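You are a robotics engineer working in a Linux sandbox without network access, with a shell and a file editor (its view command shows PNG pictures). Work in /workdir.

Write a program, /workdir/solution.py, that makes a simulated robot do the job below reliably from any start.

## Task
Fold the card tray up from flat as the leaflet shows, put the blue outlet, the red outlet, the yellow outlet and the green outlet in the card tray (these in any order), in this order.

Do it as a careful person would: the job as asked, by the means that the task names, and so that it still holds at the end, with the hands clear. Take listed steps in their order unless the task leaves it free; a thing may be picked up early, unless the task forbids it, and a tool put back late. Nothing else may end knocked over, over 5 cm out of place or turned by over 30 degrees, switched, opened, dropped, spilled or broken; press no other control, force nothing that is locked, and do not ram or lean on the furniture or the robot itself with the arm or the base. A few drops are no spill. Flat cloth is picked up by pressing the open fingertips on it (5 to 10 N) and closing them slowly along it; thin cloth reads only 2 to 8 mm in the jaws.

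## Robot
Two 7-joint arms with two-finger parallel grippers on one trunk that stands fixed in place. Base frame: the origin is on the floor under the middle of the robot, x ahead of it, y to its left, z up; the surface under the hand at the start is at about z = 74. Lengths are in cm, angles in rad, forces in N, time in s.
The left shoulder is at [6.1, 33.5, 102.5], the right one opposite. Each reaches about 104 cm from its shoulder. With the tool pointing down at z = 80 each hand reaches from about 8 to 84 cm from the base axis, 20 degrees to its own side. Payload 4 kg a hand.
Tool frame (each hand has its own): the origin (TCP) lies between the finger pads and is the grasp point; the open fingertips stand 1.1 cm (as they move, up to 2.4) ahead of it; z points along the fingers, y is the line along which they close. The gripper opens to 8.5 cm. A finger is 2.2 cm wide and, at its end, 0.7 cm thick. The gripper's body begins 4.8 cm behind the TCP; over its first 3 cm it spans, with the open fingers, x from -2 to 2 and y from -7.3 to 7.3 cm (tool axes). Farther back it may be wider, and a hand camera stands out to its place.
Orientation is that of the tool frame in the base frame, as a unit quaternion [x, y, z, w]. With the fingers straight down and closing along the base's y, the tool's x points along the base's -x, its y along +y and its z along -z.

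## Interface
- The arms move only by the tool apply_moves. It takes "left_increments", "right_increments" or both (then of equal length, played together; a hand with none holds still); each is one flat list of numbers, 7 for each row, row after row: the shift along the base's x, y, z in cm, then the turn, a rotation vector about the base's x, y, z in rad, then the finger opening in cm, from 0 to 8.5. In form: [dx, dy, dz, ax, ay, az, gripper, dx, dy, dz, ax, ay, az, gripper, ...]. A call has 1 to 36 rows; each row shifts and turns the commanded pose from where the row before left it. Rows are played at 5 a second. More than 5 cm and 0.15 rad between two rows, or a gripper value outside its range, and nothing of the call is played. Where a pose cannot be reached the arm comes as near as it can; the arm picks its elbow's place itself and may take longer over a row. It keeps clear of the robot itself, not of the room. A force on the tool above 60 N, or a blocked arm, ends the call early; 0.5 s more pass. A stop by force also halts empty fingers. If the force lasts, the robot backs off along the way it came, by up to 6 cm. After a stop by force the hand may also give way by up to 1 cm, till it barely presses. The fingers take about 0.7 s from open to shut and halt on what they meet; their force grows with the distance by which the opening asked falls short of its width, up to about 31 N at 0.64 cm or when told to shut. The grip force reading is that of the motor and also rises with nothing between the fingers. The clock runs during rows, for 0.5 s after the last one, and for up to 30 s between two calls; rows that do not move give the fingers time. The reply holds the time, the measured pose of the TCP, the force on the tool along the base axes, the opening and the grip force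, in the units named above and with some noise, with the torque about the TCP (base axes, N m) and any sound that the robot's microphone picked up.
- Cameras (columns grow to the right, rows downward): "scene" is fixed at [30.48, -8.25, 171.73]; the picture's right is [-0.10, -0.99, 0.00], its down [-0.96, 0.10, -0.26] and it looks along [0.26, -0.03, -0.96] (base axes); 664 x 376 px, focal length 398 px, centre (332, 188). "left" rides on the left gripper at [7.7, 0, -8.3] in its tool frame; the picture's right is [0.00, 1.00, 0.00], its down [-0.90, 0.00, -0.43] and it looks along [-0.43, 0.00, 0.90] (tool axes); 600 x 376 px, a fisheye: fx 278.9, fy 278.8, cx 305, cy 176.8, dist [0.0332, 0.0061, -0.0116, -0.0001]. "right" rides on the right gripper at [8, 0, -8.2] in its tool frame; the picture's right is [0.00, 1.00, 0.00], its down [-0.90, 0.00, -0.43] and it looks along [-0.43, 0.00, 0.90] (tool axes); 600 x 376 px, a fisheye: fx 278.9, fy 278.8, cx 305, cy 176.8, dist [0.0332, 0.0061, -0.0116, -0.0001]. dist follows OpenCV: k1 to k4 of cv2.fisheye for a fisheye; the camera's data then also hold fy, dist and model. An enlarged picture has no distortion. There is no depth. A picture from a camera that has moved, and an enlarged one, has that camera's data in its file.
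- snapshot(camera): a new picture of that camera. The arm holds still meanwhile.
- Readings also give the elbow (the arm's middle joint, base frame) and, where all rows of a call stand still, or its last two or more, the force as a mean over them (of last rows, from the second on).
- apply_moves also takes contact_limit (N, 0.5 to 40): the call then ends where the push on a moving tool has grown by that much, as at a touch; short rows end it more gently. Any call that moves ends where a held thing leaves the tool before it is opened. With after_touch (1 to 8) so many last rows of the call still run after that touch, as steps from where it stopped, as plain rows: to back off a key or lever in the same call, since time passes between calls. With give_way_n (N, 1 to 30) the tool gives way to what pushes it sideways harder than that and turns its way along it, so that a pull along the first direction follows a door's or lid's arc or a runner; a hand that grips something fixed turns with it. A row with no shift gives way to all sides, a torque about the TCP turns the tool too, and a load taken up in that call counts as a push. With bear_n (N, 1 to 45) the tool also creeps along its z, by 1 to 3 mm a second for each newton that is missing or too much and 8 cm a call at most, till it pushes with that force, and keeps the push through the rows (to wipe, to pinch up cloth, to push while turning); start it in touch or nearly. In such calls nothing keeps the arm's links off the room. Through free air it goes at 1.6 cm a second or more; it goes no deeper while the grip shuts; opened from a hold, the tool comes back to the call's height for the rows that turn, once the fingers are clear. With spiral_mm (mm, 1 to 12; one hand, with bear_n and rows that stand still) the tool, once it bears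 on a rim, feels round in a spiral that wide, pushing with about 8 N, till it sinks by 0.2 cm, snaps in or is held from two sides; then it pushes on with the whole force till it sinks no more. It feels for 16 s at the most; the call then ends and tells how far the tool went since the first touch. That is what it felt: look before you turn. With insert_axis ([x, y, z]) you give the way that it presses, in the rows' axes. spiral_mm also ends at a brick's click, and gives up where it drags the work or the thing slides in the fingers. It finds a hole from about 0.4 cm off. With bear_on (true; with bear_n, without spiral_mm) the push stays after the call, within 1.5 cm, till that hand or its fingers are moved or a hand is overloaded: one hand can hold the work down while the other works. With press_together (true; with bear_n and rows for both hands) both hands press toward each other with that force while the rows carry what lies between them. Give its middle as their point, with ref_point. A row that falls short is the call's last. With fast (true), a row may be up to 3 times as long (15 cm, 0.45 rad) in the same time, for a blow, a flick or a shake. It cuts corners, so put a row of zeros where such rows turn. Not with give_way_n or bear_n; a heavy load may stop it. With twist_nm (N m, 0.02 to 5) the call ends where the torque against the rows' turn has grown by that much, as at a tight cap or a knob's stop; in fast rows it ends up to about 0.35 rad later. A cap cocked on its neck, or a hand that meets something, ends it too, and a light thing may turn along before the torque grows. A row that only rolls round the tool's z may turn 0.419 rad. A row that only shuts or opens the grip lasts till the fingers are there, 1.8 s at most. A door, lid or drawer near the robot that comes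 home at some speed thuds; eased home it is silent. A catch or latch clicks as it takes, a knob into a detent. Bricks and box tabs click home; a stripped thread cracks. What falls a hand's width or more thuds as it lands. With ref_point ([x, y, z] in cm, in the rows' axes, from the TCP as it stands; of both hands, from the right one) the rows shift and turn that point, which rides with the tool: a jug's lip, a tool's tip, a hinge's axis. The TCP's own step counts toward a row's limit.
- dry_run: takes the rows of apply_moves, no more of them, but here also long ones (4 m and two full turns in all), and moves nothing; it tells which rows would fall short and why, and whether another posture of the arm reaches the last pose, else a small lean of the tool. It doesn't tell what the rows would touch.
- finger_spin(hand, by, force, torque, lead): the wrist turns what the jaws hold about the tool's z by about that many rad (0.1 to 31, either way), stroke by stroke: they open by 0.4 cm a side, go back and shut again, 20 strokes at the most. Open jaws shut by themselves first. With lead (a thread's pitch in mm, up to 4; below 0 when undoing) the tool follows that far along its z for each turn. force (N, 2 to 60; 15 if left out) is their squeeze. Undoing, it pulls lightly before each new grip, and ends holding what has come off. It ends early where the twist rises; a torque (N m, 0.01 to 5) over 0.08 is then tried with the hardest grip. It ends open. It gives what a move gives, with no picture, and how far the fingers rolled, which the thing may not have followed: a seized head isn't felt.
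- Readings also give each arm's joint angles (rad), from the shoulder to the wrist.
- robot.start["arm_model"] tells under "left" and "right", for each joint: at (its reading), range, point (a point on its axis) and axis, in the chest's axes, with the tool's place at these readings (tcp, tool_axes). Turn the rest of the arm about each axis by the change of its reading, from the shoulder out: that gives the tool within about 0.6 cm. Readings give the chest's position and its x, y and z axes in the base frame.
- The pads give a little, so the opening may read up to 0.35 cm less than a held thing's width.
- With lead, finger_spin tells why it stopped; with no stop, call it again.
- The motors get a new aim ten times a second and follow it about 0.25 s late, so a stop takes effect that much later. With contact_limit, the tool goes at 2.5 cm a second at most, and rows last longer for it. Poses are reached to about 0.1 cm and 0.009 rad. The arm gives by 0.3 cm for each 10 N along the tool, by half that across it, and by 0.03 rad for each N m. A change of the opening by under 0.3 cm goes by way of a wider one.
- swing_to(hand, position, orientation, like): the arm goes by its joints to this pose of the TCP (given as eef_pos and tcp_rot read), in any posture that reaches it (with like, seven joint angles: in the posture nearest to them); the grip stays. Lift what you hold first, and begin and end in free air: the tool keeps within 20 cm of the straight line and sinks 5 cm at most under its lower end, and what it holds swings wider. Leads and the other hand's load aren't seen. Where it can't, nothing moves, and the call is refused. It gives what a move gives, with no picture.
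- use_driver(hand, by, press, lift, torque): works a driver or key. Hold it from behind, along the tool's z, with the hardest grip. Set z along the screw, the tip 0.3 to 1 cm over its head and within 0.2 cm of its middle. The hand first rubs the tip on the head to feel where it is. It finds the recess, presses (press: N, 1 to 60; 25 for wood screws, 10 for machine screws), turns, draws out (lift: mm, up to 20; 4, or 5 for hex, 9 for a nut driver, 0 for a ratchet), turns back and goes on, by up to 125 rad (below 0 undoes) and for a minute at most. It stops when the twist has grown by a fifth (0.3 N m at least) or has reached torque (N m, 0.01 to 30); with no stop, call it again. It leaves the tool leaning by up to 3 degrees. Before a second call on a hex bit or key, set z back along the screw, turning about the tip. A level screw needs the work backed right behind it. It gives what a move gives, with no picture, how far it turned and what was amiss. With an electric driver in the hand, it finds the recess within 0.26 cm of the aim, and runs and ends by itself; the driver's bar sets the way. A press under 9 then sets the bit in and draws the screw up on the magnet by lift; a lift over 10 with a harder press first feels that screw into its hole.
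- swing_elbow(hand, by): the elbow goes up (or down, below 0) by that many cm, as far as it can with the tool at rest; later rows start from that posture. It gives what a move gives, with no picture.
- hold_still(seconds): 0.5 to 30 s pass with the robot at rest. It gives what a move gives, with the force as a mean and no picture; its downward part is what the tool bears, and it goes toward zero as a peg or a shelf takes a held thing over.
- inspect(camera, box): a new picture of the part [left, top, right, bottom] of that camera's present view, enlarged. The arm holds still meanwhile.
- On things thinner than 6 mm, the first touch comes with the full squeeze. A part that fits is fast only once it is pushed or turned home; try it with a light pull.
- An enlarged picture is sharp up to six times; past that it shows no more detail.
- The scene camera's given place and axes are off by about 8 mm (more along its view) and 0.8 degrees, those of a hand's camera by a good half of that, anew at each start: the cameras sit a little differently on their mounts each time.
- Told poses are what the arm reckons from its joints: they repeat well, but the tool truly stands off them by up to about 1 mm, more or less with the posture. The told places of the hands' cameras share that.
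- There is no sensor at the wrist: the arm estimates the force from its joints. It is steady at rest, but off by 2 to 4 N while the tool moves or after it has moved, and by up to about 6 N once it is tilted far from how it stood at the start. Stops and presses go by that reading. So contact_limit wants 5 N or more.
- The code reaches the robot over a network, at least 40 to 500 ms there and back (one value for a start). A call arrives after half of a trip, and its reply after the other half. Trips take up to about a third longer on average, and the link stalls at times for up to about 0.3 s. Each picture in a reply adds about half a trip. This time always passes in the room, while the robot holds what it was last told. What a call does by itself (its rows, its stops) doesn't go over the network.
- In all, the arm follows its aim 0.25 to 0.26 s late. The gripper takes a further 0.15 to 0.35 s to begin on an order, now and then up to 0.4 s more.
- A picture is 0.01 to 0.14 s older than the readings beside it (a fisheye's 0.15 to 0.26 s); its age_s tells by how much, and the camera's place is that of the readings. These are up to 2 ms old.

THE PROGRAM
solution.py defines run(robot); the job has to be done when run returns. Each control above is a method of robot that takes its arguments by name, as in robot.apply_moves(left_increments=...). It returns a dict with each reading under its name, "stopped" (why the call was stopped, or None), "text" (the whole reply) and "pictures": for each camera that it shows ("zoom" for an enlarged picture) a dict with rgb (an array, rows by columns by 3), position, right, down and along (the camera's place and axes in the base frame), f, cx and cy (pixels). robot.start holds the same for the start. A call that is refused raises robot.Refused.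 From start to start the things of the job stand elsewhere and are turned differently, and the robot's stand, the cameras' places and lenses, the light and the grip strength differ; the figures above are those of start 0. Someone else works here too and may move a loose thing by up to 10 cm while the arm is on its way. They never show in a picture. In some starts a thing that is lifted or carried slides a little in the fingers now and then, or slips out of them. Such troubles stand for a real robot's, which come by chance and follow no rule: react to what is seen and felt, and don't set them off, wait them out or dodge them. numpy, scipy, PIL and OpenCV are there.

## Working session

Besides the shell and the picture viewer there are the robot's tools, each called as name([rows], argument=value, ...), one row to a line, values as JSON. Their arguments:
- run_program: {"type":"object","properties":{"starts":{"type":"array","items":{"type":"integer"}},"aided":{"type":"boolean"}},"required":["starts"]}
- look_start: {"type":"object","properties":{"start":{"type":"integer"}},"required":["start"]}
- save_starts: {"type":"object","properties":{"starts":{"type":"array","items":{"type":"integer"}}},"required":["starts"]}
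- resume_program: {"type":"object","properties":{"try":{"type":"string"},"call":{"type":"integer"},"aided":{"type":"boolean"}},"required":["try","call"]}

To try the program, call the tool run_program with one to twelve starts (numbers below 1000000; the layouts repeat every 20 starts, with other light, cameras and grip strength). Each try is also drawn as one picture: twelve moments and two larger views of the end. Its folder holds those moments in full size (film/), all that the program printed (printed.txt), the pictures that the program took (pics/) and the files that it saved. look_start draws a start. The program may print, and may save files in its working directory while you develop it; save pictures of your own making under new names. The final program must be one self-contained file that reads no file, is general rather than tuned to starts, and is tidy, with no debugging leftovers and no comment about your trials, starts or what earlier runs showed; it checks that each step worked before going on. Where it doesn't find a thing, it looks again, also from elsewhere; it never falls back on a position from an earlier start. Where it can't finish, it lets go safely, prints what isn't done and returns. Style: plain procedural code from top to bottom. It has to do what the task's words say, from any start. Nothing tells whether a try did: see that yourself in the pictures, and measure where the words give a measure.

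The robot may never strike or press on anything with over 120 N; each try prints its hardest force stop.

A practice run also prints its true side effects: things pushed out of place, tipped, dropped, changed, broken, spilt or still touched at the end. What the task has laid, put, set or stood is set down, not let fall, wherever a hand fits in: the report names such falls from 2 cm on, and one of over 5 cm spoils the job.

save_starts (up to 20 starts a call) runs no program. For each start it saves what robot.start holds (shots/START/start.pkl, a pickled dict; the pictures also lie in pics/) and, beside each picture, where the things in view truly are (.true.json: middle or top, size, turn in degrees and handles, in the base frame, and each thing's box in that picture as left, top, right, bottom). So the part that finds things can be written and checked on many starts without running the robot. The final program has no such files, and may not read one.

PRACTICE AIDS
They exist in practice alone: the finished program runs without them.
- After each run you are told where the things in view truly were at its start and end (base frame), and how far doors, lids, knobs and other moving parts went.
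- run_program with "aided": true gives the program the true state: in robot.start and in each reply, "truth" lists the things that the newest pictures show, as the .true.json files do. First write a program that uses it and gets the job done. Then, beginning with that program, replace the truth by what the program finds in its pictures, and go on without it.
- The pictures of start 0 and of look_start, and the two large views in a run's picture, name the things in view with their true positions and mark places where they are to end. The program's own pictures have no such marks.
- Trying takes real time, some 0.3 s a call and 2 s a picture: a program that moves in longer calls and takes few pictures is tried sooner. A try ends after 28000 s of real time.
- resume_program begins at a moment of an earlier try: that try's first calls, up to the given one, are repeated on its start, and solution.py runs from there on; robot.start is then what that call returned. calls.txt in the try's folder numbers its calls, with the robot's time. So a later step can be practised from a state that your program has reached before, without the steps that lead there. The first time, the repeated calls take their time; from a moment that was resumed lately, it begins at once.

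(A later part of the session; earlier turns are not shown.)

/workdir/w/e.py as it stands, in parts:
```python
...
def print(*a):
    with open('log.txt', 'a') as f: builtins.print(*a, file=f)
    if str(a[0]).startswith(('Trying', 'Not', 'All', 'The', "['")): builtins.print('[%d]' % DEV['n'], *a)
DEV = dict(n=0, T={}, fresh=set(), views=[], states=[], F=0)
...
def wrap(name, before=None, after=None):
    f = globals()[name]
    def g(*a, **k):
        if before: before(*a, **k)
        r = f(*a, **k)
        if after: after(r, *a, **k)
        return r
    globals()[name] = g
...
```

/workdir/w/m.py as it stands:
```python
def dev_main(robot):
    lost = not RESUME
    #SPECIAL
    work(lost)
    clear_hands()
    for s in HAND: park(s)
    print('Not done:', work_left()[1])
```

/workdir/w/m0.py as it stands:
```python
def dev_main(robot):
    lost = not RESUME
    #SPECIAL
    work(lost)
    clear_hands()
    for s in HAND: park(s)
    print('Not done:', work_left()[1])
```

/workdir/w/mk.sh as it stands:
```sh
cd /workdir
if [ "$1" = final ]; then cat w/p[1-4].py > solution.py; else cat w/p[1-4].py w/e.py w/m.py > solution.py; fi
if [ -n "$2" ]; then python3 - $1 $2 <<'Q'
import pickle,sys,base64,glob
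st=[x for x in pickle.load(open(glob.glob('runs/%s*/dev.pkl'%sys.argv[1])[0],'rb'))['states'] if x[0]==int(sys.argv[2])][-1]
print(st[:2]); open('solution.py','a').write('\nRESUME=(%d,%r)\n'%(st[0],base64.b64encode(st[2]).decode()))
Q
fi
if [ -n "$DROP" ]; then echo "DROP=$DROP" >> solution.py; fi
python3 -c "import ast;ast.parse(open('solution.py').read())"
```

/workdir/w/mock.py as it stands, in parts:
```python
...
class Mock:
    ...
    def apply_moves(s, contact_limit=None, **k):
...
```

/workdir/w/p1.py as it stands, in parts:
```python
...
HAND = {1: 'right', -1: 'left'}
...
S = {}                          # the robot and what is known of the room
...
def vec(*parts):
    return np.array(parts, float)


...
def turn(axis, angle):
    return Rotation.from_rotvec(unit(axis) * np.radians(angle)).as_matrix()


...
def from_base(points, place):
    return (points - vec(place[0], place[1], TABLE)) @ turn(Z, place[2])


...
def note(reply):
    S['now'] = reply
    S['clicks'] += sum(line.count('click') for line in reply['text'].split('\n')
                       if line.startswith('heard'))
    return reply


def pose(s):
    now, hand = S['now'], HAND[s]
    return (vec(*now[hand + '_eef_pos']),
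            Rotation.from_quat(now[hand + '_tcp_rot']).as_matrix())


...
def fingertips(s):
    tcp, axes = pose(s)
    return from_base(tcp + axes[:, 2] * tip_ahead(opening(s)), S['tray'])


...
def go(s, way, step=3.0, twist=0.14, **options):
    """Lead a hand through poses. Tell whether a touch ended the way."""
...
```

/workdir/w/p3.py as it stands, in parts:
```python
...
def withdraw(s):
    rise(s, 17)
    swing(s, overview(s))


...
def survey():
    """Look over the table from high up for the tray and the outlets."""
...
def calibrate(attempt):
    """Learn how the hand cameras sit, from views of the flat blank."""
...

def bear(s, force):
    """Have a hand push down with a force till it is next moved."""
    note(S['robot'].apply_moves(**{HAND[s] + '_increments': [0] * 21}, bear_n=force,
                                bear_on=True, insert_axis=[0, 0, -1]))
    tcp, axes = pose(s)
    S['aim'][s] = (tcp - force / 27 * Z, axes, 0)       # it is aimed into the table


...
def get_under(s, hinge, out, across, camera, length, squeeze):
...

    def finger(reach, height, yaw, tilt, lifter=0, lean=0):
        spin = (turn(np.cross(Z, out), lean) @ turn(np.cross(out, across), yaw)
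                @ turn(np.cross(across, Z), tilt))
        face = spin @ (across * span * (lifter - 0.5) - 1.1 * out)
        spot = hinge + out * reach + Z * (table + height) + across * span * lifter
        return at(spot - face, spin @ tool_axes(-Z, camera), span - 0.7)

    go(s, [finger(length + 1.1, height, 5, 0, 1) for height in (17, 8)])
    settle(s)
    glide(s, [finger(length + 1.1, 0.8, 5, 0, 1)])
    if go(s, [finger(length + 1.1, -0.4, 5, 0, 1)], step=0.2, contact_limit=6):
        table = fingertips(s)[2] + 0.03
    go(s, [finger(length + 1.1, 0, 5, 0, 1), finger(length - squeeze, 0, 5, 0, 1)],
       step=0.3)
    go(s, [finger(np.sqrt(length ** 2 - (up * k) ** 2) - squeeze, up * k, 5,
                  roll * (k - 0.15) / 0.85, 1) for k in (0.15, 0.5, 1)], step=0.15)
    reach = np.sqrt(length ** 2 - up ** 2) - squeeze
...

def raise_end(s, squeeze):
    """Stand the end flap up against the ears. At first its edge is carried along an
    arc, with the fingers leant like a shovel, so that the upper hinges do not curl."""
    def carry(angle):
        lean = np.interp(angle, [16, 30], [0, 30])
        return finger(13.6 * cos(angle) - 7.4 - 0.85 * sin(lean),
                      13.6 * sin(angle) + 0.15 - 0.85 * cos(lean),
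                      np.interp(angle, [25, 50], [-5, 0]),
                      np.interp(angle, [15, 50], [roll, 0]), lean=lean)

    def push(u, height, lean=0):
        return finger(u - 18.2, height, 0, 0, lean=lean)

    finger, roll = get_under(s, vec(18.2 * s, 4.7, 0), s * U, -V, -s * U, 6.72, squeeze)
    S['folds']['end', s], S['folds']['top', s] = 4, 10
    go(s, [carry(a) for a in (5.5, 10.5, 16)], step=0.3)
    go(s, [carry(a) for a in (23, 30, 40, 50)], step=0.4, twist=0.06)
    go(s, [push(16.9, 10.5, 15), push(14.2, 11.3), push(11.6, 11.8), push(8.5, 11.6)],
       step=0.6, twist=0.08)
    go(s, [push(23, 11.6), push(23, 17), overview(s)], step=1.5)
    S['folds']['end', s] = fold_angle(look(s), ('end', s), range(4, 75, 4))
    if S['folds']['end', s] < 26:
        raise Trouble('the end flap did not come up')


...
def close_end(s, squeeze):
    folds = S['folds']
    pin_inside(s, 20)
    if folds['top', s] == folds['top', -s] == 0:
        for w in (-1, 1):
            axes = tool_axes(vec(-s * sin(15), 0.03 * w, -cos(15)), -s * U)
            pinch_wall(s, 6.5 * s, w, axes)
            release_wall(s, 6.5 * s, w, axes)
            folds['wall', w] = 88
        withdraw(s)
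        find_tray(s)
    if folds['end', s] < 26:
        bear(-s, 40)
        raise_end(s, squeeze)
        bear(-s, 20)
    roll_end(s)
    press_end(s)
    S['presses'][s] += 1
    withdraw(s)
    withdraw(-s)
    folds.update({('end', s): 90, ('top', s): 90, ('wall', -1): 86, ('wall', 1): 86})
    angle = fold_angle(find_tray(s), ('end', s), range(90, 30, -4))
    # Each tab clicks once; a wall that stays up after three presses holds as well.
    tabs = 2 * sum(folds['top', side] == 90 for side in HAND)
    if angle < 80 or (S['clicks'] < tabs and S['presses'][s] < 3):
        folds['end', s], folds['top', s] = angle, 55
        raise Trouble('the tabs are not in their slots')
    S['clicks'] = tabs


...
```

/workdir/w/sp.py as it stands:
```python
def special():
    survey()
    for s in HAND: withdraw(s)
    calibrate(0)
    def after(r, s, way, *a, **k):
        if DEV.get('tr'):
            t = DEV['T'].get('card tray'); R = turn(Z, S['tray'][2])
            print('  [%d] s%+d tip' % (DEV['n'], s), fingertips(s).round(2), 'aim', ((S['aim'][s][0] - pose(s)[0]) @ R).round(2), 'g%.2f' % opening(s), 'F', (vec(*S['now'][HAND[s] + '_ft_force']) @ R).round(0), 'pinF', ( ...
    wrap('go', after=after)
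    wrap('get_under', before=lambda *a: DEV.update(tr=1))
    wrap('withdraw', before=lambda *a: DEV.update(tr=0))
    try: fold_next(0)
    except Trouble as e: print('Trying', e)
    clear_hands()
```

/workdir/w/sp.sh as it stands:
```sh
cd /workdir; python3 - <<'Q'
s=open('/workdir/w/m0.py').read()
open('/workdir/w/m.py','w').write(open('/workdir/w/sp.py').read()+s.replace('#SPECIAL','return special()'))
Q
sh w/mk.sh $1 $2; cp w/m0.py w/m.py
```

```bash
cd /workdir; python3 - <<'Q'
s=open('w/p3.py').read()
s=s.replace('''def bear(s, force):
    """Have a hand push down with a force till it is next moved."""
    note(S['robot'].apply_moves(**{HAND[s] + '_increments': [0] * 21}, bear_n=force,
                                bear_on=True, insert_axis=[0, 0, -1]))
    tcp, axes = pose(s)
    S['aim'][s] = (tcp - force / 27 * Z, axes, 0)       # it is aimed into the table
''','''def bear(s, force, aside=(0, 0, 0)):
    """Have a hand push down with a force till it is next moved."""
    rows = {HAND[s] + '_increments': [float(x) for x in aside] + [0] * 18}
    note(S['robot'].apply_moves(**rows, bear_n=force, bear_on=True,
                                insert_axis=[0, 0, -1]))
    tcp, axes = pose(s)
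    S['aim'][s] = (tcp - force / 27 * Z, axes, 0)       # it is aimed into the table


def brace(s, out):
    """Pin hard, with the drag that a bent arm puts on the card turned toward an
    edge, so that a push on that edge does not slide the card."""
    out = turn(Z, S['tray'][2]) @ out
    bear(s, 40)
    for _ in range(4):
        drag = S['now'][HAND[s] + '_ft_force'] @ out
        if drag < 0:
            break
        bear(s, 40, out * 0.03 * (drag + 4))
''')
s=s.replace("""    go(s, [finger(length + 1.1, height, 5, 0, 1) for height in (17, 8)])
""","""    brace(-s, out)
    go(s, [finger(length + 1.1, height, 5, 0, 1) for height in (17, 8)])
""")
s=s.replace("""        bear(-s, 40)
        raise_end(s, squeeze)""","""        raise_end(s, squeeze)""")
open('w/p3.py','w').write(s)
s=open('w/e.py').read()
s+='''
wrap('bear', after=lambda r, s, *a: print('   bear', a[0], fingertips(s).round(2), 'F', (vec(*S['now'][HAND[s] + '_ft_force']) @ turn(Z, S['tray'][2])).round(0)) if a[0] == 40 else 0)
'''
open('w/e.py','w').write(s)
s=open('w/sp.py').read()
s=s.replace("""    survey()
    for s in HAND: withdraw(s)
    calibrate(0)
""","")
open('w/sp.py','w').write(s)
Q
sh w/sp.sh 066_start120 48
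```

```text
(48, 'fold_wall(-1, -1, 0.67)')
```

resume_program(try="066_start120", call=48, aided=true)

```text
start 120: the program ran to its end; ended at 164 s after 36 calls; force stops 0; side effects: none; picture: runs/067_start120/film.png
truly, at the start (base frame, cm): card tray middle [49.2, -6.3, 74.1], turned -57.0 degrees; blue outlet middle [69.3, 11.7, 76.9], turned -44.0 degrees; card tray inside top [49.5, -6.0, 74.3], turned -57.0 degrees; red outlet middle [70.5, -10.8, 76.9], turned -93.0 degrees; yellow outlet middle [72.0, -19.6, 76.9], turned 168.0 degrees; green outlet middle [73.7, -30.9, 76.9], turned -110.0 degrees; card tray right front ear middle [48.2, -23.0, 74.1], turned to 0.0 degrees (shut 90.0, open 0.0); card tray right inner wall middle [61.0, -24.4, 74.1], turned to 0.0 degrees (shut 90.0, open 0.0); card tray right wall top middle [59.0, -21.3, 74.1], turned to 0.0 degrees (shut 90.0, open 0.0); card tray right outer wall middle [57.0, -18.2, 74.1], turned to 0.0 degrees (shut 90.0, open 0.0); card tray left outer wall middle [41.4, 5.7, 74.1], turned to 0.0 degrees (shut 90.0, open 0.0); card tray left back ear middle [50.1, 10.5, 74.1], turned to 0.0 degrees (shut 90.0, open 0.0); card tray left wall top middle [39.4, 8.8, 74.1], turned to 0.0 degrees (shut 90.0, open 0.0); card tray left inner wall middle [37.3, 11.9, 74.1], turned to 0.0 degrees (shut 90.0, open 0.0); card tray left front ear middle [33.5, -0.4, 74.1], turned to 0.0 degrees (shut 90.0, open 0.0); card tray back wall middle [57.6, -0.8, 74.1], turned to 0.0 degrees (shut 90.0, open 0.0)
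truly, at the end (base frame, cm): card tray middle [49.2, -6.4, 74.1], turned -57.0 degrees; blue outlet middle [69.3, 11.7, 76.9], turned -44.0 degrees; card tray inside top [49.5, -6.1, 74.3], turned -57.0 degrees; red outlet middle [70.5, -10.8, 76.9], turned -93.0 degrees; yellow outlet middle [72.0, -19.6, 76.9], turned 168.0 degrees; green outlet middle [73.7, -30.9, 76.9], turned -110.0 degrees; card tray left front ear middle [35.6, 0.8, 77.4], turned to -13.0 degrees (shut 90.0, open 0.0); card tray right front ear middle [50.2, -21.7, 77.4], turned to -13.0 degrees (shut 90.0, open 0.0); card tray right inner wall middle [61.0, -24.5, 74.2], turned to -0.0 degrees (shut 90.0, open 0.0); card tray right wall top middle [59.0, -21.5, 74.2], turned to -0.0 degrees (shut 90.0, open 0.0); card tray left inner wall middle [37.4, 11.8, 74.2], turned to -0.0 degrees (shut 90.0, open 0.0); card tray left wall top middle [39.4, 8.7, 74.2], turned to -0.0 degrees (shut 90.0, open 0.0); card tray right outer wall middle [56.9, -18.3, 74.2], turned to 0.0 degrees (shut 90.0, open 0.0); card tray left outer wall middle [41.4, 5.6, 74.2], turned to 0.0 degrees (shut 90.0, open 0.0); card tray right back ear middle [64.8, -12.3, 74.2], turned to 0.0 degrees (shut 90.0, open 0.0); card tray left back ear middle [50.2, 10.4, 74.2], turned to 0.0 degrees (shut 90.0, open 0.0)
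truly, parts that move: card tray right front ear turns from 90 (shut) to 0 (open) degrees: 0 at the start, -27.9 to 0 on the way, -13 at the end; card tray right inner wall turns from 90 (shut) to 0 (open) degrees: 0 at the start, 0 to 0 on the way, -0 at the end; card tray right wall top turns from 90 (shut) to 0 (open) degrees: 0 at the start, 0 to 0 on the way, -0 at the end; card tray right outer wall turns from 90 (shut) to 0 (open) degrees: 0 at the start, 0 to 0 on the way, 0 at the end; card tray left outer wall turns from 90 (shut) to 0 (open) degrees: 0 at the start, 0 to 0 on the way, 0 at the end; card tray left back ear turns from 90 (shut) to 0 (open) degrees: 0 at the start, 0 to 0 on the way, 0 at the end; card tray left wall top turns from 90 (shut) to 0 (open) degrees: 0 at the start, 0 to 0 on the way, -0 at the end; card tray left inner wall turns from 90 (shut) to 0 (open) degrees: 0 at the start, 0 to 0 on the way, -0 at the end
```

```bash
cd /workdir; cat runs/067_start120/log.txt | cut -c1-220
```

```text
== [48] t=76 fold_wall(-1, -1, 0.67)
  see-1 [49.2, -6.4, -56.8] err[-0.03, -0.11, 0.16] 
   bear 40 [2.49 3.03 0.27] F [  1. -10.  32.]
  see-1 [49.2, -6.4, -56.8] err[-0.01, -0.1, 0.2] 
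   pinned [2.5  3.02 0.26] [-0.2, 1.3, -1.3, 1.4, 1.0, 1.2, -0.4]
   bear 40 [2.49 3.07 0.26] F [  2. -11.  39.]
   bear 40 [2.49 3.07 0.27] F [-0. -3. 38.]
   bear 40 [2.49 3.07 0.27] F [ 1.  1. 39.]
  [66] s-1 tip [ -6.   -15.81   7.93] aim [ 0.05 -0.02  0.07] g4.00 F [ 1.  0. -0.] pinF [ 1.  1. 38.] [2.49 3.07 0.27] tray [-0.2  0.1  0.1] FW 0.0 False
  [67] s-1 tip [ -6.   -15.8    0.76] aim [ 0.05 -0.02  0.04] g4.00 F [-0.  0. -1.] pinF [ 1.  0. 39.] [2.49 3.07 0.27] tray [-0.2  0.1  0.1] FW 0.0 False
  [68] s-1 tip [ -6.   -15.73   0.02] aim [0. 0. 0.] g4.00 F [-0.  1. -2.] pinF [ 1.  0. 40.] [2.49 3.07 0.27] tray [-0.2  0.1  0.1] FW 0.0 True
  [69] s-1 tip [ -5.98 -14.62   0.07] aim [ 0.03  0.55 -0.02] g4.00 F [-1. -7. -0.] pinF [ 1.  0. 39.] [2.49 3.07 0.27] tray [-0.2  0.1  0.1] FW 0.1 False
  [70] s-1 tip [ -6.03 -14.52   0.69] aim [0.05 0.54 0.04] g4.00 F [ 1. -8. -2.] pinF [ 1. -0. 39.] [2.48 3.08 0.27] tray [-0.2  0.1  0.1] FW 9.2 False
  [71] s-1 tip [ -5.85 -14.49   0.65] aim [0.15 0.51 0.08] g3.96 F [-1. -7. -3.] pinF [ 2. -0. 40.] [2.48 3.08 0.27] tray [-0.2  0.1  0.1] FW 8.5 False
  [73] s-1 tip [-5.29 -3.38  3.39] aim [-0.47  0.56 -0.81] g4.16 F [ 5. -7. 10.] pinF [ 1.  2. 39.] [2.49 3.09 0.27] tray [-0.2  0.1  0.1] FW 144.0 False
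  [75] s-1 tip [ -5.89 -10.57   4.72] aim [ 0.04  0.04 -0.01] g4.00 F [ 1.  1. -1.] pinF [ 1.  2. 39.] [2.47 3.1  0.27] tray [-0.2  0.1  0.1] FW 87.0 False
  see-1 [49.3, -6.3, -56.8] err[0.08, -0.1, 0.17] FW=87 LFE=-13 RFE=-13
   angle ('wall', -1) 86
```

```bash
cd /workdir; python3 - <<'Q'
s=open('w/e.py').read()
s=s.replace(" if a[0] == 40 else 0)",")")
s+='''
def pinstate(label):
    return lambda r, s, *a: print('   pin after', label, fingertips(-s).round(2), 'F', (vec(*S['now'][HAND[-s] + '_ft_force']) @ turn(Z, S['tray'][2])).round(0), 'tray', from_base(vec(*DEV['T']['card tray']['centre']), S['tray']).round(1)[:2] if 'card tray' in DEV['T'] else '')
for nm in ('get_under', 'fold_ear', 'raise_end', 'roll_end'): wrap(nm, after=pinstate(nm))
'''
open('w/e.py','w').write(s)
Q
cp w/m0.py w/m.py; sh w/mk.sh
```

```text
(no output)
```

run_program(starts=[120,121,122,125], aided=true)

```text
start 120: the program ran to its end; ended at 983 s after 409 calls; force stops 0; side effects: none; picture: runs/068_start120/film.png
truly, at the start (base frame, cm): card tray middle [49.2, -6.3, 74.1], turned -57.0 degrees; blue outlet middle [69.3, 11.7, 76.9], turned -44.0 degrees; card tray inside top [49.5, -6.0, 74.3], turned -57.0 degrees; red outlet middle [70.5, -10.8, 76.9], turned -93.0 degrees; yellow outlet middle [72.0, -19.6, 76.9], turned 168.0 degrees; green outlet middle [73.7, -30.9, 76.9], turned -110.0 degrees; card tray right front ear middle [48.2, -23.0, 74.1], turned to 0.0 degrees (shut 90.0, open 0.0); card tray right inner wall middle [61.0, -24.4, 74.1], turned to 0.0 degrees (shut 90.0, open 0.0); card tray right wall top middle [59.0, -21.3, 74.1], turned to 0.0 degrees (shut 90.0, open 0.0); card tray right outer wall middle [57.0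, -18.2, 74.1], turned to 0.0 degrees (shut 90.0, open 0.0); card tray left outer wall middle [41.4, 5.7, 74.1], turned to 0.0 degrees (shut 90.0, open 0.0); card tray left back ear middle [50.1, 10.5, 74.1], turned to 0.0 degrees (shut 90.0, open 0.0); card tray left wall top middle [39.4, 8.8, 74.1], turned to 0.0 degrees (shut 90.0, open 0.0); card tray left inner wall middle [37.3, 11.9, 74.1], turned to 0.0 degrees (shut 90.0, open 0.0); card tray left front ear middle [33.5, -0.4, 74.1], turned to 0.0 degrees (shut 90.0, open 0.0); card tray back wall middle [57.6, -0.8, 74.1], turned to 0.0 degrees (shut 90.0, open 0.0)
truly, at the end (base frame, cm): card tray middle [49.7, 0.3, 74.1], turned -76.0 degrees; blue outlet middle [45.8, 3.0, 77.2], turned 14.0 degrees; card tray inside top [50.1, 0.4, 74.3], turned -76.0 degrees; red outlet middle [47.6, -4.1, 77.2], turned -165.0 degrees; yellow outlet middle [53.5, -2.5, 77.2], turned -166.0 degrees; green outlet middle [51.6, 5.7, 77.2], turned -165.0 degrees; lamp barrel middle [60.4, -63.5, 75.6], turned -90.0 degrees; frosted lens middle [60.4, -72.5, 75.2], turned -90.0 degrees
truly, parts that move: card tray right front ear turns from 90 (shut) to 0 (open) degrees: 0 at the start, -27.9 to 143.1 on the way, 89.6 at the end; card tray right inner wall turns from 90 (shut) to 0 (open) degrees: 0 at the start, 0 to 109.5 on the way, 93 at the end; card tray right wall top turns from 90 (shut) to 0 (open) degrees: 0 at the start, 0 to 95.4 on the way, 86.4 at the end; card tray right outer wall turns from 90 (shut) to 0 (open) degrees: 0 at the start, 0 to 90.4 on the way, 89.6 at the end; card tray left outer wall turns from 90 (shut) to 0 (open) degrees: 0 at the start, 0 to 90.4 on the way, 89.6 at the end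; card tray left back ear turns from 90 (shut) to 0 (open) degrees: 0 at the start, -27.9 to 146.4 on the way, 89.6 at the end; card tray left wall top turns from 90 (shut) to 0 (open) degrees: 0 at the start, 0 to 98 on the way, 87.2 at the end; card tray left inner wall turns from 90 (shut) to 0 (open) degrees: 0 at the start, 0 to 109.9 on the way, 92.2 at the end
[409] Not done: []

start 121: the program ran to its end; ended at 999 s after 411 calls; force stops 0; side effects: none; picture: runs/068_start121/film.png
truly, at the start (base frame, cm): card tray middle [41.4, 14.0, 74.1], turned -77.0 degrees; blue outlet middle [63.6, 16.2, 76.9], turned -17.0 degrees; card tray inside top [41.7, 14.1, 74.3], turned -77.0 degrees; red outlet middle [67.3, 3.5, 76.9], turned -79.0 degrees; yellow outlet middle [72.2, 17.3, 76.9], turned -1.0 degrees; green outlet middle [60.6, -14.7, 76.9], turned -63.0 degrees; card tray right inner wall middle [46.4, -7.1, 74.1], turned to 0.0 degrees (shut 90.0, open 0.0); card tray right wall top middle [45.5, -3.5, 74.1], turned to 0.0 degrees (shut 90.0, open 0.0); card tray right outer wall middle [44.7, 0.1, 74.1], turned to 0.0 degrees (shut 90.0, open 0.0); card tray right back ear middle [54.1, 3.1, 74.1], turned to 0.0 degrees (shut 90.0, open 0.0); card tray left back ear middle [47.9, 29.4, 74.1], turned to 0.0 degrees (shut 90.0, open 0.0); card tray left wall top middle [37.2, 31.5, 74.1], turned to 0.0 degrees (shut 90.0, open 0.0); card tray left inner wall middle [36.3, 35.0, 74.1], turned to 0.0 degrees (shut 90.0, open 0.0); card tray left outer wall middle [38.1, 27.8, 74.1], turned to 0.0 degrees (shut 90.0, open 0.0); card tray right front ear middle [34.8, -1.5, 74.1], turned to 0.0 degrees (shut 90.0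, open 0.0); card tray back wall middle [51.1, 16.3, 74.1], turned to 0.0 degrees (shut 90.0, open 0.0)
truly, at the end (base frame, cm): card tray middle [46.3, 18.6, 74.1], turned -89.0 degrees; blue outlet middle [43.1, 22.4, 77.2], turned 1.0 degrees; card tray inside top [46.7, 18.6, 74.3], turned -89.0 degrees; red outlet middle [49.7, 13.8, 77.2], turned 0.0 degrees; yellow outlet middle [49.4, 22.4, 77.2], turned 0.0 degrees; green outlet middle [43.4, 13.7, 77.2], turned 0.0 degrees; lamp barrel middle [55.4, -48.5, 75.6], turned -90.0 degrees; card tray left wall top middle [46.1, 29.1, 81.0], turned to 88.4 degrees (shut 90.0, open 0.0); frosted lens middle [55.4, -57.5, 75.2], turned -90.0 degrees; card tray left front ear middle [42.3, 29.0, 77.6], turned to 89.6 degrees (shut 90.0, open 0.0); card tray left outer wall middle [46.1, 29.4, 77.6], turned to 89.6 degrees (shut 90.0, open 0.0); card tray left inner wall middle [46.1, 28.7, 77.6], turned to 90.9 degrees (shut 90.0, open 0.0); glare ring middle [55.4, -66.5, 74.9], turned -90.0 degrees; card tray left back ear middle [50.0, 29.1, 77.6], turned to 89.6 degrees (shut 90.0, open 0.0); heat sink middle [67.4, -55.5, 75.2], turned -90.0 degrees; diode board middle [65.4, -66.0, 74.9], turned -90.0 degrees
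truly, parts that move: card tray right inner wall turns from 90 (shut) to 0 (open) degrees: 0 at the start, 0 to 109.1 on the way, 93.7 at the end; card tray right wall top turns from 90 (shut) to 0 (open) degrees: 0 at the start, 0 to 97.5 on the way, 85.6 at the end; card tray right outer wall turns from 90 (shut) to 0 (open) degrees: 0 at the start, 0 to 90.4 on the way, 89.6 at the end; card tray right back ear turns from 90 (shut) to 0 (open) degrees: 0 at the start, -39 to 146 on the way, 89.6 at the end; card tray left back ear turns from 90 (shut) to 0 (open) degrees: 0 at the start, -39 to 144.5 on the way, 89.6 at the end; card tray left wall top turns from 90 (shut) to 0 (open) degrees: 0 at the start, 0 to 97.9 on the way, 88.4 at the end; card tray left inner wall turns from 90 (shut) to 0 (open) degrees: 0 at the start, 0 to 109.2 on the way, 90.9 at the end; card tray left outer wall turns from 90 (shut) to 0 (open) degrees: 0 at the start, 0 to 90.4 on the way, 89.6 at the end
[411] Not done: []

start 122: the program ran to its end; ended at 997 s after 412 calls; force stops 0; side effects: none; picture: runs/068_start122/film.png
truly, at the start (base frame, cm): card tray middle [43.9, 1.6, 74.1], turned -97.0 degrees; blue outlet middle [64.0, 14.1, 76.9], turned -163.0 degrees; card tray inside top [44.3, 1.6, 74.3], turned -97.0 degrees; red outlet middle [62.6, 2.5, 76.9], turned -98.0 degrees; yellow outlet middle [59.3, -14.4, 76.9], turned 11.0 degrees; green outlet middle [58.9, -24.9, 76.9], turned -103.0 degrees; card tray left wall top middle [46.2, 19.5, 74.1], turned to 0.0 degrees (shut 90.0, open 0.0); card tray left inner wall middle [46.7, 23.1, 74.1], turned to 0.0 degrees (shut 90.0, open 0.0); card tray left outer wall middle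 [45.7, 15.8, 74.1], turned to 0.0 degrees (shut 90.0, open 0.0); card tray left back ear middle [55.5, 13.7, 74.1], turned to 0.0 degrees (shut 90.0, open 0.0); card tray left front ear middle [35.8, 16.3, 74.1], turned to 0.0 degrees (shut 90.0, open 0.0); card tray right inner wall middle [41.1, -19.8, 74.1], turned to 0.0 degrees (shut 90.0, open 0.0); card tray right back ear middle [52.0, -13.0, 74.1], turned to 0.0 degrees (shut 90.0, open 0.0); card tray back wall middle [53.9, 0.3, 74.1], turned to 0.0 degrees (shut 90.0, open 0.0); card tray right wall top middle [41.5, -16.2, 74.1], turned to 0.0 degrees (shut 90.0, open 0.0); card tray right outer wall middle [42.0, -12.5, 74.1], turned to 0.0 degrees (shut 90.0, open 0.0)
truly, at the end (base frame, cm): card tray middle [41.6, 8.4, 74.1], turned -100.0 degrees; blue outlet middle [45.4, 12.5, 77.2], turned 170.0 degrees; card tray inside top [42.0, 8.4, 74.3], turned -100.0 degrees; red outlet middle [43.8, 2.9, 77.2], turned -11.0 degrees; yellow outlet middle [37.6, 4.2, 77.2], turned -10.0 degrees; green outlet middle [39.5, 13.6, 77.2], turned 169.0 degrees; lamp barrel middle [50.4, -63.5, 75.6], turned -90.0 degrees; frosted lens middle [50.4, -72.5, 75.2], turned -90.0 degrees; card tray left wall top middle [43.4, 18.8, 81.0], turned to 88.3 degrees (shut 90.0, open 0.0); card tray left front ear middle [39.6, 19.5, 77.6], turned to 89.6 degrees (shut 90.0, open 0.0); heat sink middle [62.4, -70.5, 75.2], turned -90.0 degrees; card tray left outer wall middle [43.5, 19.1, 77.6], turned to 89.6 degrees (shut 90.0, open 0.0); card tray left inner wall middle [43.3, 18.4, 77.6], turned to 91.1 degrees (shut 90.0, open 0.0); glare ring middle [50.4, -81.5, 74.9], turned -90.0 degrees; card tray left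 back ear middle [47.2, 18.1, 77.6], turned to 89.6 degrees (shut 90.0, open 0.0)
truly, parts that move: card tray left wall top turns from 90 (shut) to 0 (open) degrees: 0 at the start, 0 to 98.1 on the way, 88.3 at the end; card tray left inner wall turns from 90 (shut) to 0 (open) degrees: 0 at the start, 0 to 109.6 on the way, 91.1 at the end; card tray left outer wall turns from 90 (shut) to 0 (open) degrees: 0 at the start, 0 to 90.4 on the way, 89.6 at the end; card tray left back ear turns from 90 (shut) to 0 (open) degrees: 0 at the start, -32.1 to 146.1 on the way, 89.6 at the end; card tray left front ear turns from 90 (shut) to 0 (open) degrees: 0 at the start, -27.9 to 147.3 on the way, 89.6 at the end; card tray right inner wall turns from 90 (shut) to 0 (open) degrees: 0 at the start, 0 to 109.9 on the way, 92 at the end; card tray right back ear turns from 90 (shut) to 0 (open) degrees: 0 at the start, -32.1 to 143.3 on the way, 89.6 at the end; card tray back wall turns from 90 (shut) to 0 (open) degrees: 0 at the start, 0 to 148.2 on the way, 85.9 at the end
[412] Not done: []

start 125: the program ran to its end; ended at 1042 s after 410 calls; force stops 0; side effects: none; picture: runs/068_start125/film.png
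truly, at the start (base frame, cm): card tray middle [40.4, -8.9, 74.1], turned -72.0 degrees; blue outlet middle [70.5, 12.7, 76.9], turned 75.0 degrees; card tray inside top [40.7, -8.8, 74.3], turned -72.0 degrees; red outlet middle [65.1, -1.0, 76.9], turned 166.0 degrees; yellow outlet middle [64.0, -11.7, 76.9], turned -60.0 degrees; green outlet middle [60.8, -27.5, 76.9], turned -49.0 degrees; card tray left back ear middle [45.5, 7.0, 74.1], turned to 0.0 degrees (shut 90.0, open 0.0); card tray left wall top middle [34.7, 8.2, 74.1], turned to 0.0 degrees (shut 90.0, open 0.0); card tray left outer wall middle [35.9, 4.6, 74.1], turned to 0.0 degrees (shut 90.0, open 0.0); card tray left inner wall middle [33.6, 11.7, 74.1], turned to 0.0 degrees (shut 90.0, open 0.0); card tray right inner wall middle [47.2, -29.5, 74.1], turned to 0.0 degrees (shut 90.0, open 0.0); card tray right wall top middle [46.0, -26.0, 74.1], turned to 0.0 degrees (shut 90.0, open 0.0); card tray right outer wall middle [44.8, -22.4, 74.1], turned to 0.0 degrees (shut 90.0, open 0.0); card tray right front ear middle [35.2, -24.8, 74.1], turned to 0.0 degrees (shut 90.0, open 0.0); card tray back wall middle [49.9, -5.7, 74.1], turned to 0.0 degrees (shut 90.0, open 0.0); card tray right back ear middle [54.0, -18.6, 74.1], turned to 0.0 degrees (shut 90.0, open 0.0)
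truly, at the end (base frame, cm): card tray middle [42.5, -2.6, 74.1], turned -75.0 degrees; blue outlet middle [44.3, 1.7, 77.2], turned 15.0 degrees; card tray inside top [42.9, -2.5, 74.3], turned -75.0 degrees; red outlet middle [38.2, 1.3, 77.2], turned -165.0 degrees; yellow outlet middle [40.9, -8.1, 77.2], turned 15.0 degrees; green outlet middle [46.8, -6.6, 77.2], turned 16.0 degrees; lamp barrel middle [50.4, -63.5, 75.6], turned -90.0 degrees; frosted lens middle [50.4, -72.5, 75.2], turned -90.0 degrees; heat sink middle [62.4, -70.5, 75.2], turned -90.0 degrees; glare ring middle [50.4, -81.5, 74.9], turned -90.0 degrees
truly, parts that move: card tray left back ear turns from 90 (shut) to 0 (open) degrees: 0 at the start, -32.4 to 143.1 on the way, 89.6 at the end; card tray left wall top turns from 90 (shut) to 0 (open) degrees: 0 at the start, 0 to 96.6 on the way, 87.7 at the end; card tray left outer wall turns from 90 (shut) to 0 (open) degrees: 0 at the start, 0 to 90.4 on the way, 89.6 at the end; card tray left inner wall turns from 90 (shut) to 0 (open) degrees: 0 at the start, 0 to 107.9 on the way, 91.7 at the end; card tray right inner wall turns from 90 (shut) to 0 (open) degrees: 0 at the start, 0 to 110.3 on the way, 91.7 at the end; card tray right wall top turns from 90 (shut) to 0 (open) degrees: 0 at the start, 0 to 96.9 on the way, 87.7 at the end; card tray right outer wall turns from 90 (shut) to 0 (open) degrees: 0 at the start, 0 to 90.4 on the way, 89.6 at the end; card tray right front ear turns from 90 (shut) to 0 (open) degrees: 0 at the start, -28.7 to 144.2 on the way, 89.6 at the end
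[410] Not done: []
```

```bash
cd /workdir; for r in runs/068_*; do echo $r; grep -E "^==|bear|pin after|Trying|STOP" $r/log.txt | grep -v "stow\|raise_end(\|roll_end(" | sed -E 's/^== \[[0-9]+\] t=[0-9]+ /\n/; s/ +/ /g; s/pin after //; s/\. / /g; s/\.\]/]/g' | tr '\n' ' ' | sed -E 's/(fold_wall|fold_ears|close_end)\(/\n\1(/g' | sed -E 's/bear ([0-9]+) \[[^]]*\] F/b\1/g' | cut -c1-420; echo; done
```

```text
runs/068_start120
 
fold_wall(-1, -1, 0.67)  b40 [ 2 -11 31]  b40 [ 2 -14 40]  b40 [ 1 -3 38]  b40 [ 2 -0 39]  b40 [ 0 4 39]  get_under [2.49 3.01 0.27] F [ 0 4 40] tray [-0.1 0.1]  
fold_wall(1, 1, 0.67)  b40 [-8 -3 36]  b40 [-10 -5 42]  get_under [-2.32 -3.06 0.28] F [-8 -4 39] tray [ 0.1 -0.1]  
fold_ears(1,)  b35 [-6 -6 33]  fold_ear [-3.91 0.12 0.64] F [-6 -5 34] tray [-0 0.1]  fold_ear [-3.83 0.2 0.68] F [-5 -4 34] tray [0.1 0.1]  
fold_ears(-1,)  b35 [ 5 -10 32]  fold_ear [3.96 0.1 0.59] F [ 4 -13 34] tray [-0.2 0.1]  fold_ear [3.92 0.21 0.61] F [ 3 -9 34] tray [-0.3 0.2]  
close_end(1, 0.67)  b20 [-5 -5 20]  b40 [-7 -8 40]  get_under [-3.92 0.09 0.64] F [-8 -7 40] tray [-0 0.1]  raise_end [-3.87 0.16 0.65] F [-6 -7 39] tray [-0 0.2]  b20 [-3 -3 21]  roll_end [-3.7 0.21 0.66] F [ 1 -1 19] tray [0.2 0.1]  
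close_end(-1, 0.67)  b20 [ 2 -6 19]  b40 [ 5 -12 40]  get_under [4.03 0.16 0.6 ] F [ 6 -11 38] tray [-0.1 0.1]  raise_end [3.98 0.25 0.61] F [ 6 -12 39] tray [-0.1 0.2]  b20 [ 3 -6 20]  roll_end [3.95 0.3 0.62] F [ 2 -3 20] tray [-0.1 0.2] 

runs/068_start121
 
fold_wall(1, -1, 0.67)  b40 [-6 -5 35]  b40 [-8 -6 40]  b40 [-7 -1 40]  b40 [-5 2 40]  get_under [-2.47 3.12 0.28] F [-5 3 40] tray [0.1 0.1]  
fold_wall(-1, 1, 0.67)  b40 [11 -8 32]  b40 [11 -9 40]  get_under [ 2.29 -3.02 0.26] F [10 -8 39] tray [-0 0.1]  
fold_ears(1,)  b35 [-1 -7 34]  fold_ear [-3.95 0.15 0.64] F [-2 -6 35] tray [0.1 0.1]  fold_ear [-3.92 0.19 0.64] F [ 1 -7 36] tray [0.1 0.1]  
fold_ears(-1,)  b35 [10 -6 29]  fold_ear [3.78 0.14 0.6 ] F [12 -6 35] tray [-0 0.2]  fold_ear [3.69 0.26 0.59] F [ 8 -3 34] tray [-0.1 0.3]  
close_end(1, 0.67)  b20 [ 0 -3 19]  b40 [-1 -7 40]  get_under [-4.02 0.03 0.62] F [-2 -5 40] tray [0 0.1]  raise_end [-4.01 0.07 0.62] F [ 1 -8 38] tray [0 0.2]  b20 [ 3 -4 21]  roll_end [-3.94 0.07 0.63] F [ 2 -3 21] tray [0.1 0.2]  
close_end(-1, 0.67)  b20 [ 8 -3 20]  b40 [13 -7 39]  get_under [3.93 0.23 0.61] F [12 -6 39] tray [0 0.2]  raise_end [3.85 0.29 0.6 ] F [12 -5 39] tray [-0.1 0.3]  b20 [ 5 -0 20]  roll_end [3.65 0.32 0.62] F [ 3 1 20] tray [-0.3 0.3] 

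runs/068_start122
 
fold_wall(1, -1, 0.67)  b40 [-9 -8 34]  b40 [-10 -9 41]  b40 [-9 -3 39]  b40 [-9 0 40]  get_under [-2.44 3.08 0.29] F [-8 1 40] tray [0 0.2]  
fold_wall(1, 1, 0.67)  b40 [-9 -5 36]  b40 [-9 -5 40]  get_under [-2.35 -3.04 0.27] F [-8 -4 39] tray [ 0 -0]  
fold_ears(1,)  b35 [-4 -5 33]  fold_ear [-4 0.1 0.62] F [-5 -4 36] tray [-0.1 0.1]  fold_ear [-3.98 0.16 0.62] F [-3 -4 35] tray [-0.1 0.1]  
fold_ears(-1,)  b35 [ 7 -4 32]  fold_ear [3.91 0.06 0.63] F [ 8 -5 35] tray [-0.2 0.2]  fold_ear [3.86 0.12 0.62] F [10 -5 35] tray [-0.3 0.2]  
close_end(1, 0.67)  b20 [-5 -3 20]  b40 [-7 -7 40]  get_under [-3.99 0.14 0.63] F [-6 -4 39] tray [-0.1 0.1]  raise_end [-3.96 0.19 0.64] F [-7 -5 38] tray [-0.1 0.1]  b20 [-5 -2 19]  roll_end [-3.79 0.22 0.64] F [-2 -0 20] tray [0.2 0.2]  
close_end(-1, 0.67)  b20 [ 5 -4 20]  b40 [11 -6 41]  get_under [3.98 0.07 0.61] F [11 -3 41] tray [-0.1 0.1]  raise_end [3.92 0.13 0.63] F [10 -5 38] tray [-0.1 0.1]  b20 [ 4 -2 20]  roll_end [3.79 0.15 0.68] F [ 3 -1 20] tray [-0.4 0.2] 

runs/068_start125
 
fold_wall(-1, -1, 0.67)  b40 [ 6 -8 35]  b40 [ 7 -9 42]  b40 [ 5 -0 38]  b40 [ 6 1 40]  get_under [2.51 3.08 0.27] F [ 4 1 41] tray [0.1 0.1]  
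fold_wall(-1, 1, 0.67)  b40 [ 6 -6 38]  b40 [ 5 -6 39]  get_under [ 2.44 -2.94 0.28] F [ 6 -5 39] tray [0 0]  
fold_ears(1,)  b35 [-10 -4 33]  fold_ear [-3.89 0.01 0.68] F [-8 -5 34] tray [0.2 0.1]  fold_ear [-3.8 0.04 0.66] F [-9 -4 34] tray [0.3 0.2]  
fold_ears(-1,)  b35 [ 3 -6 33]  fold_ear [3.99 0.16 0.61] F [ 2 -4 35] tray [0.1 0.1]  fold_ear [3.98 0.2 0.59] F [ 0 -4 35] tray [0.1 0.1]  
close_end(1, 0.67)  b20 [-7 -4 22]  b40 [-8 -7 40]  get_under [-4.01 0.08 0.64] F [-8 -7 40] tray [0.1 0.1]  raise_end [-3.96 0.14 0.66] F [-8 -7 40] tray [0.2 0.2]  b20 [-3 -3 18]  roll_end [-3.91 0.17 0.68] F [-2 -3 20] tray [0.3 0.1]  
close_end(-1, 0.67)  b20 [ 2 -3 21]  b40 [ 5 -7 40]  get_under [4.14 0.1 0.61] F [ 5 -8 40] tray [0.2 0.1]  raise_end [4.15 0.17 0.62] F [ 3 -7 41] tray [0.2 0.2]  b20 [ 2 -2 20]  roll_end [3.93 0.24 0.64] F [-1 -0 19] tray [-0.1 0.2] 
```

```bash
cd /workdir; cp w/p3.py w/p3_v5.py; sh w/mk.sh final; cp solution.py w/final_v3.py; awk 'length>88' solution.py; grep -n -i "start\b\|trial\|debug\|truth\|open(" solution.py
```

```text
665:    start = at((0, -6.65, 4.4), axes)
667:    go(s, [start, at((0, -6.65, 4.4), axes), at((0, -6.65, 4.2), axes)],
1315:    S.update(robot=robot, now=robot.start, clicks=0, presses=dict.fromkeys(HAND, 0),
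1325:    """Go through the steps. After a trouble, start afresh from a survey."""
```

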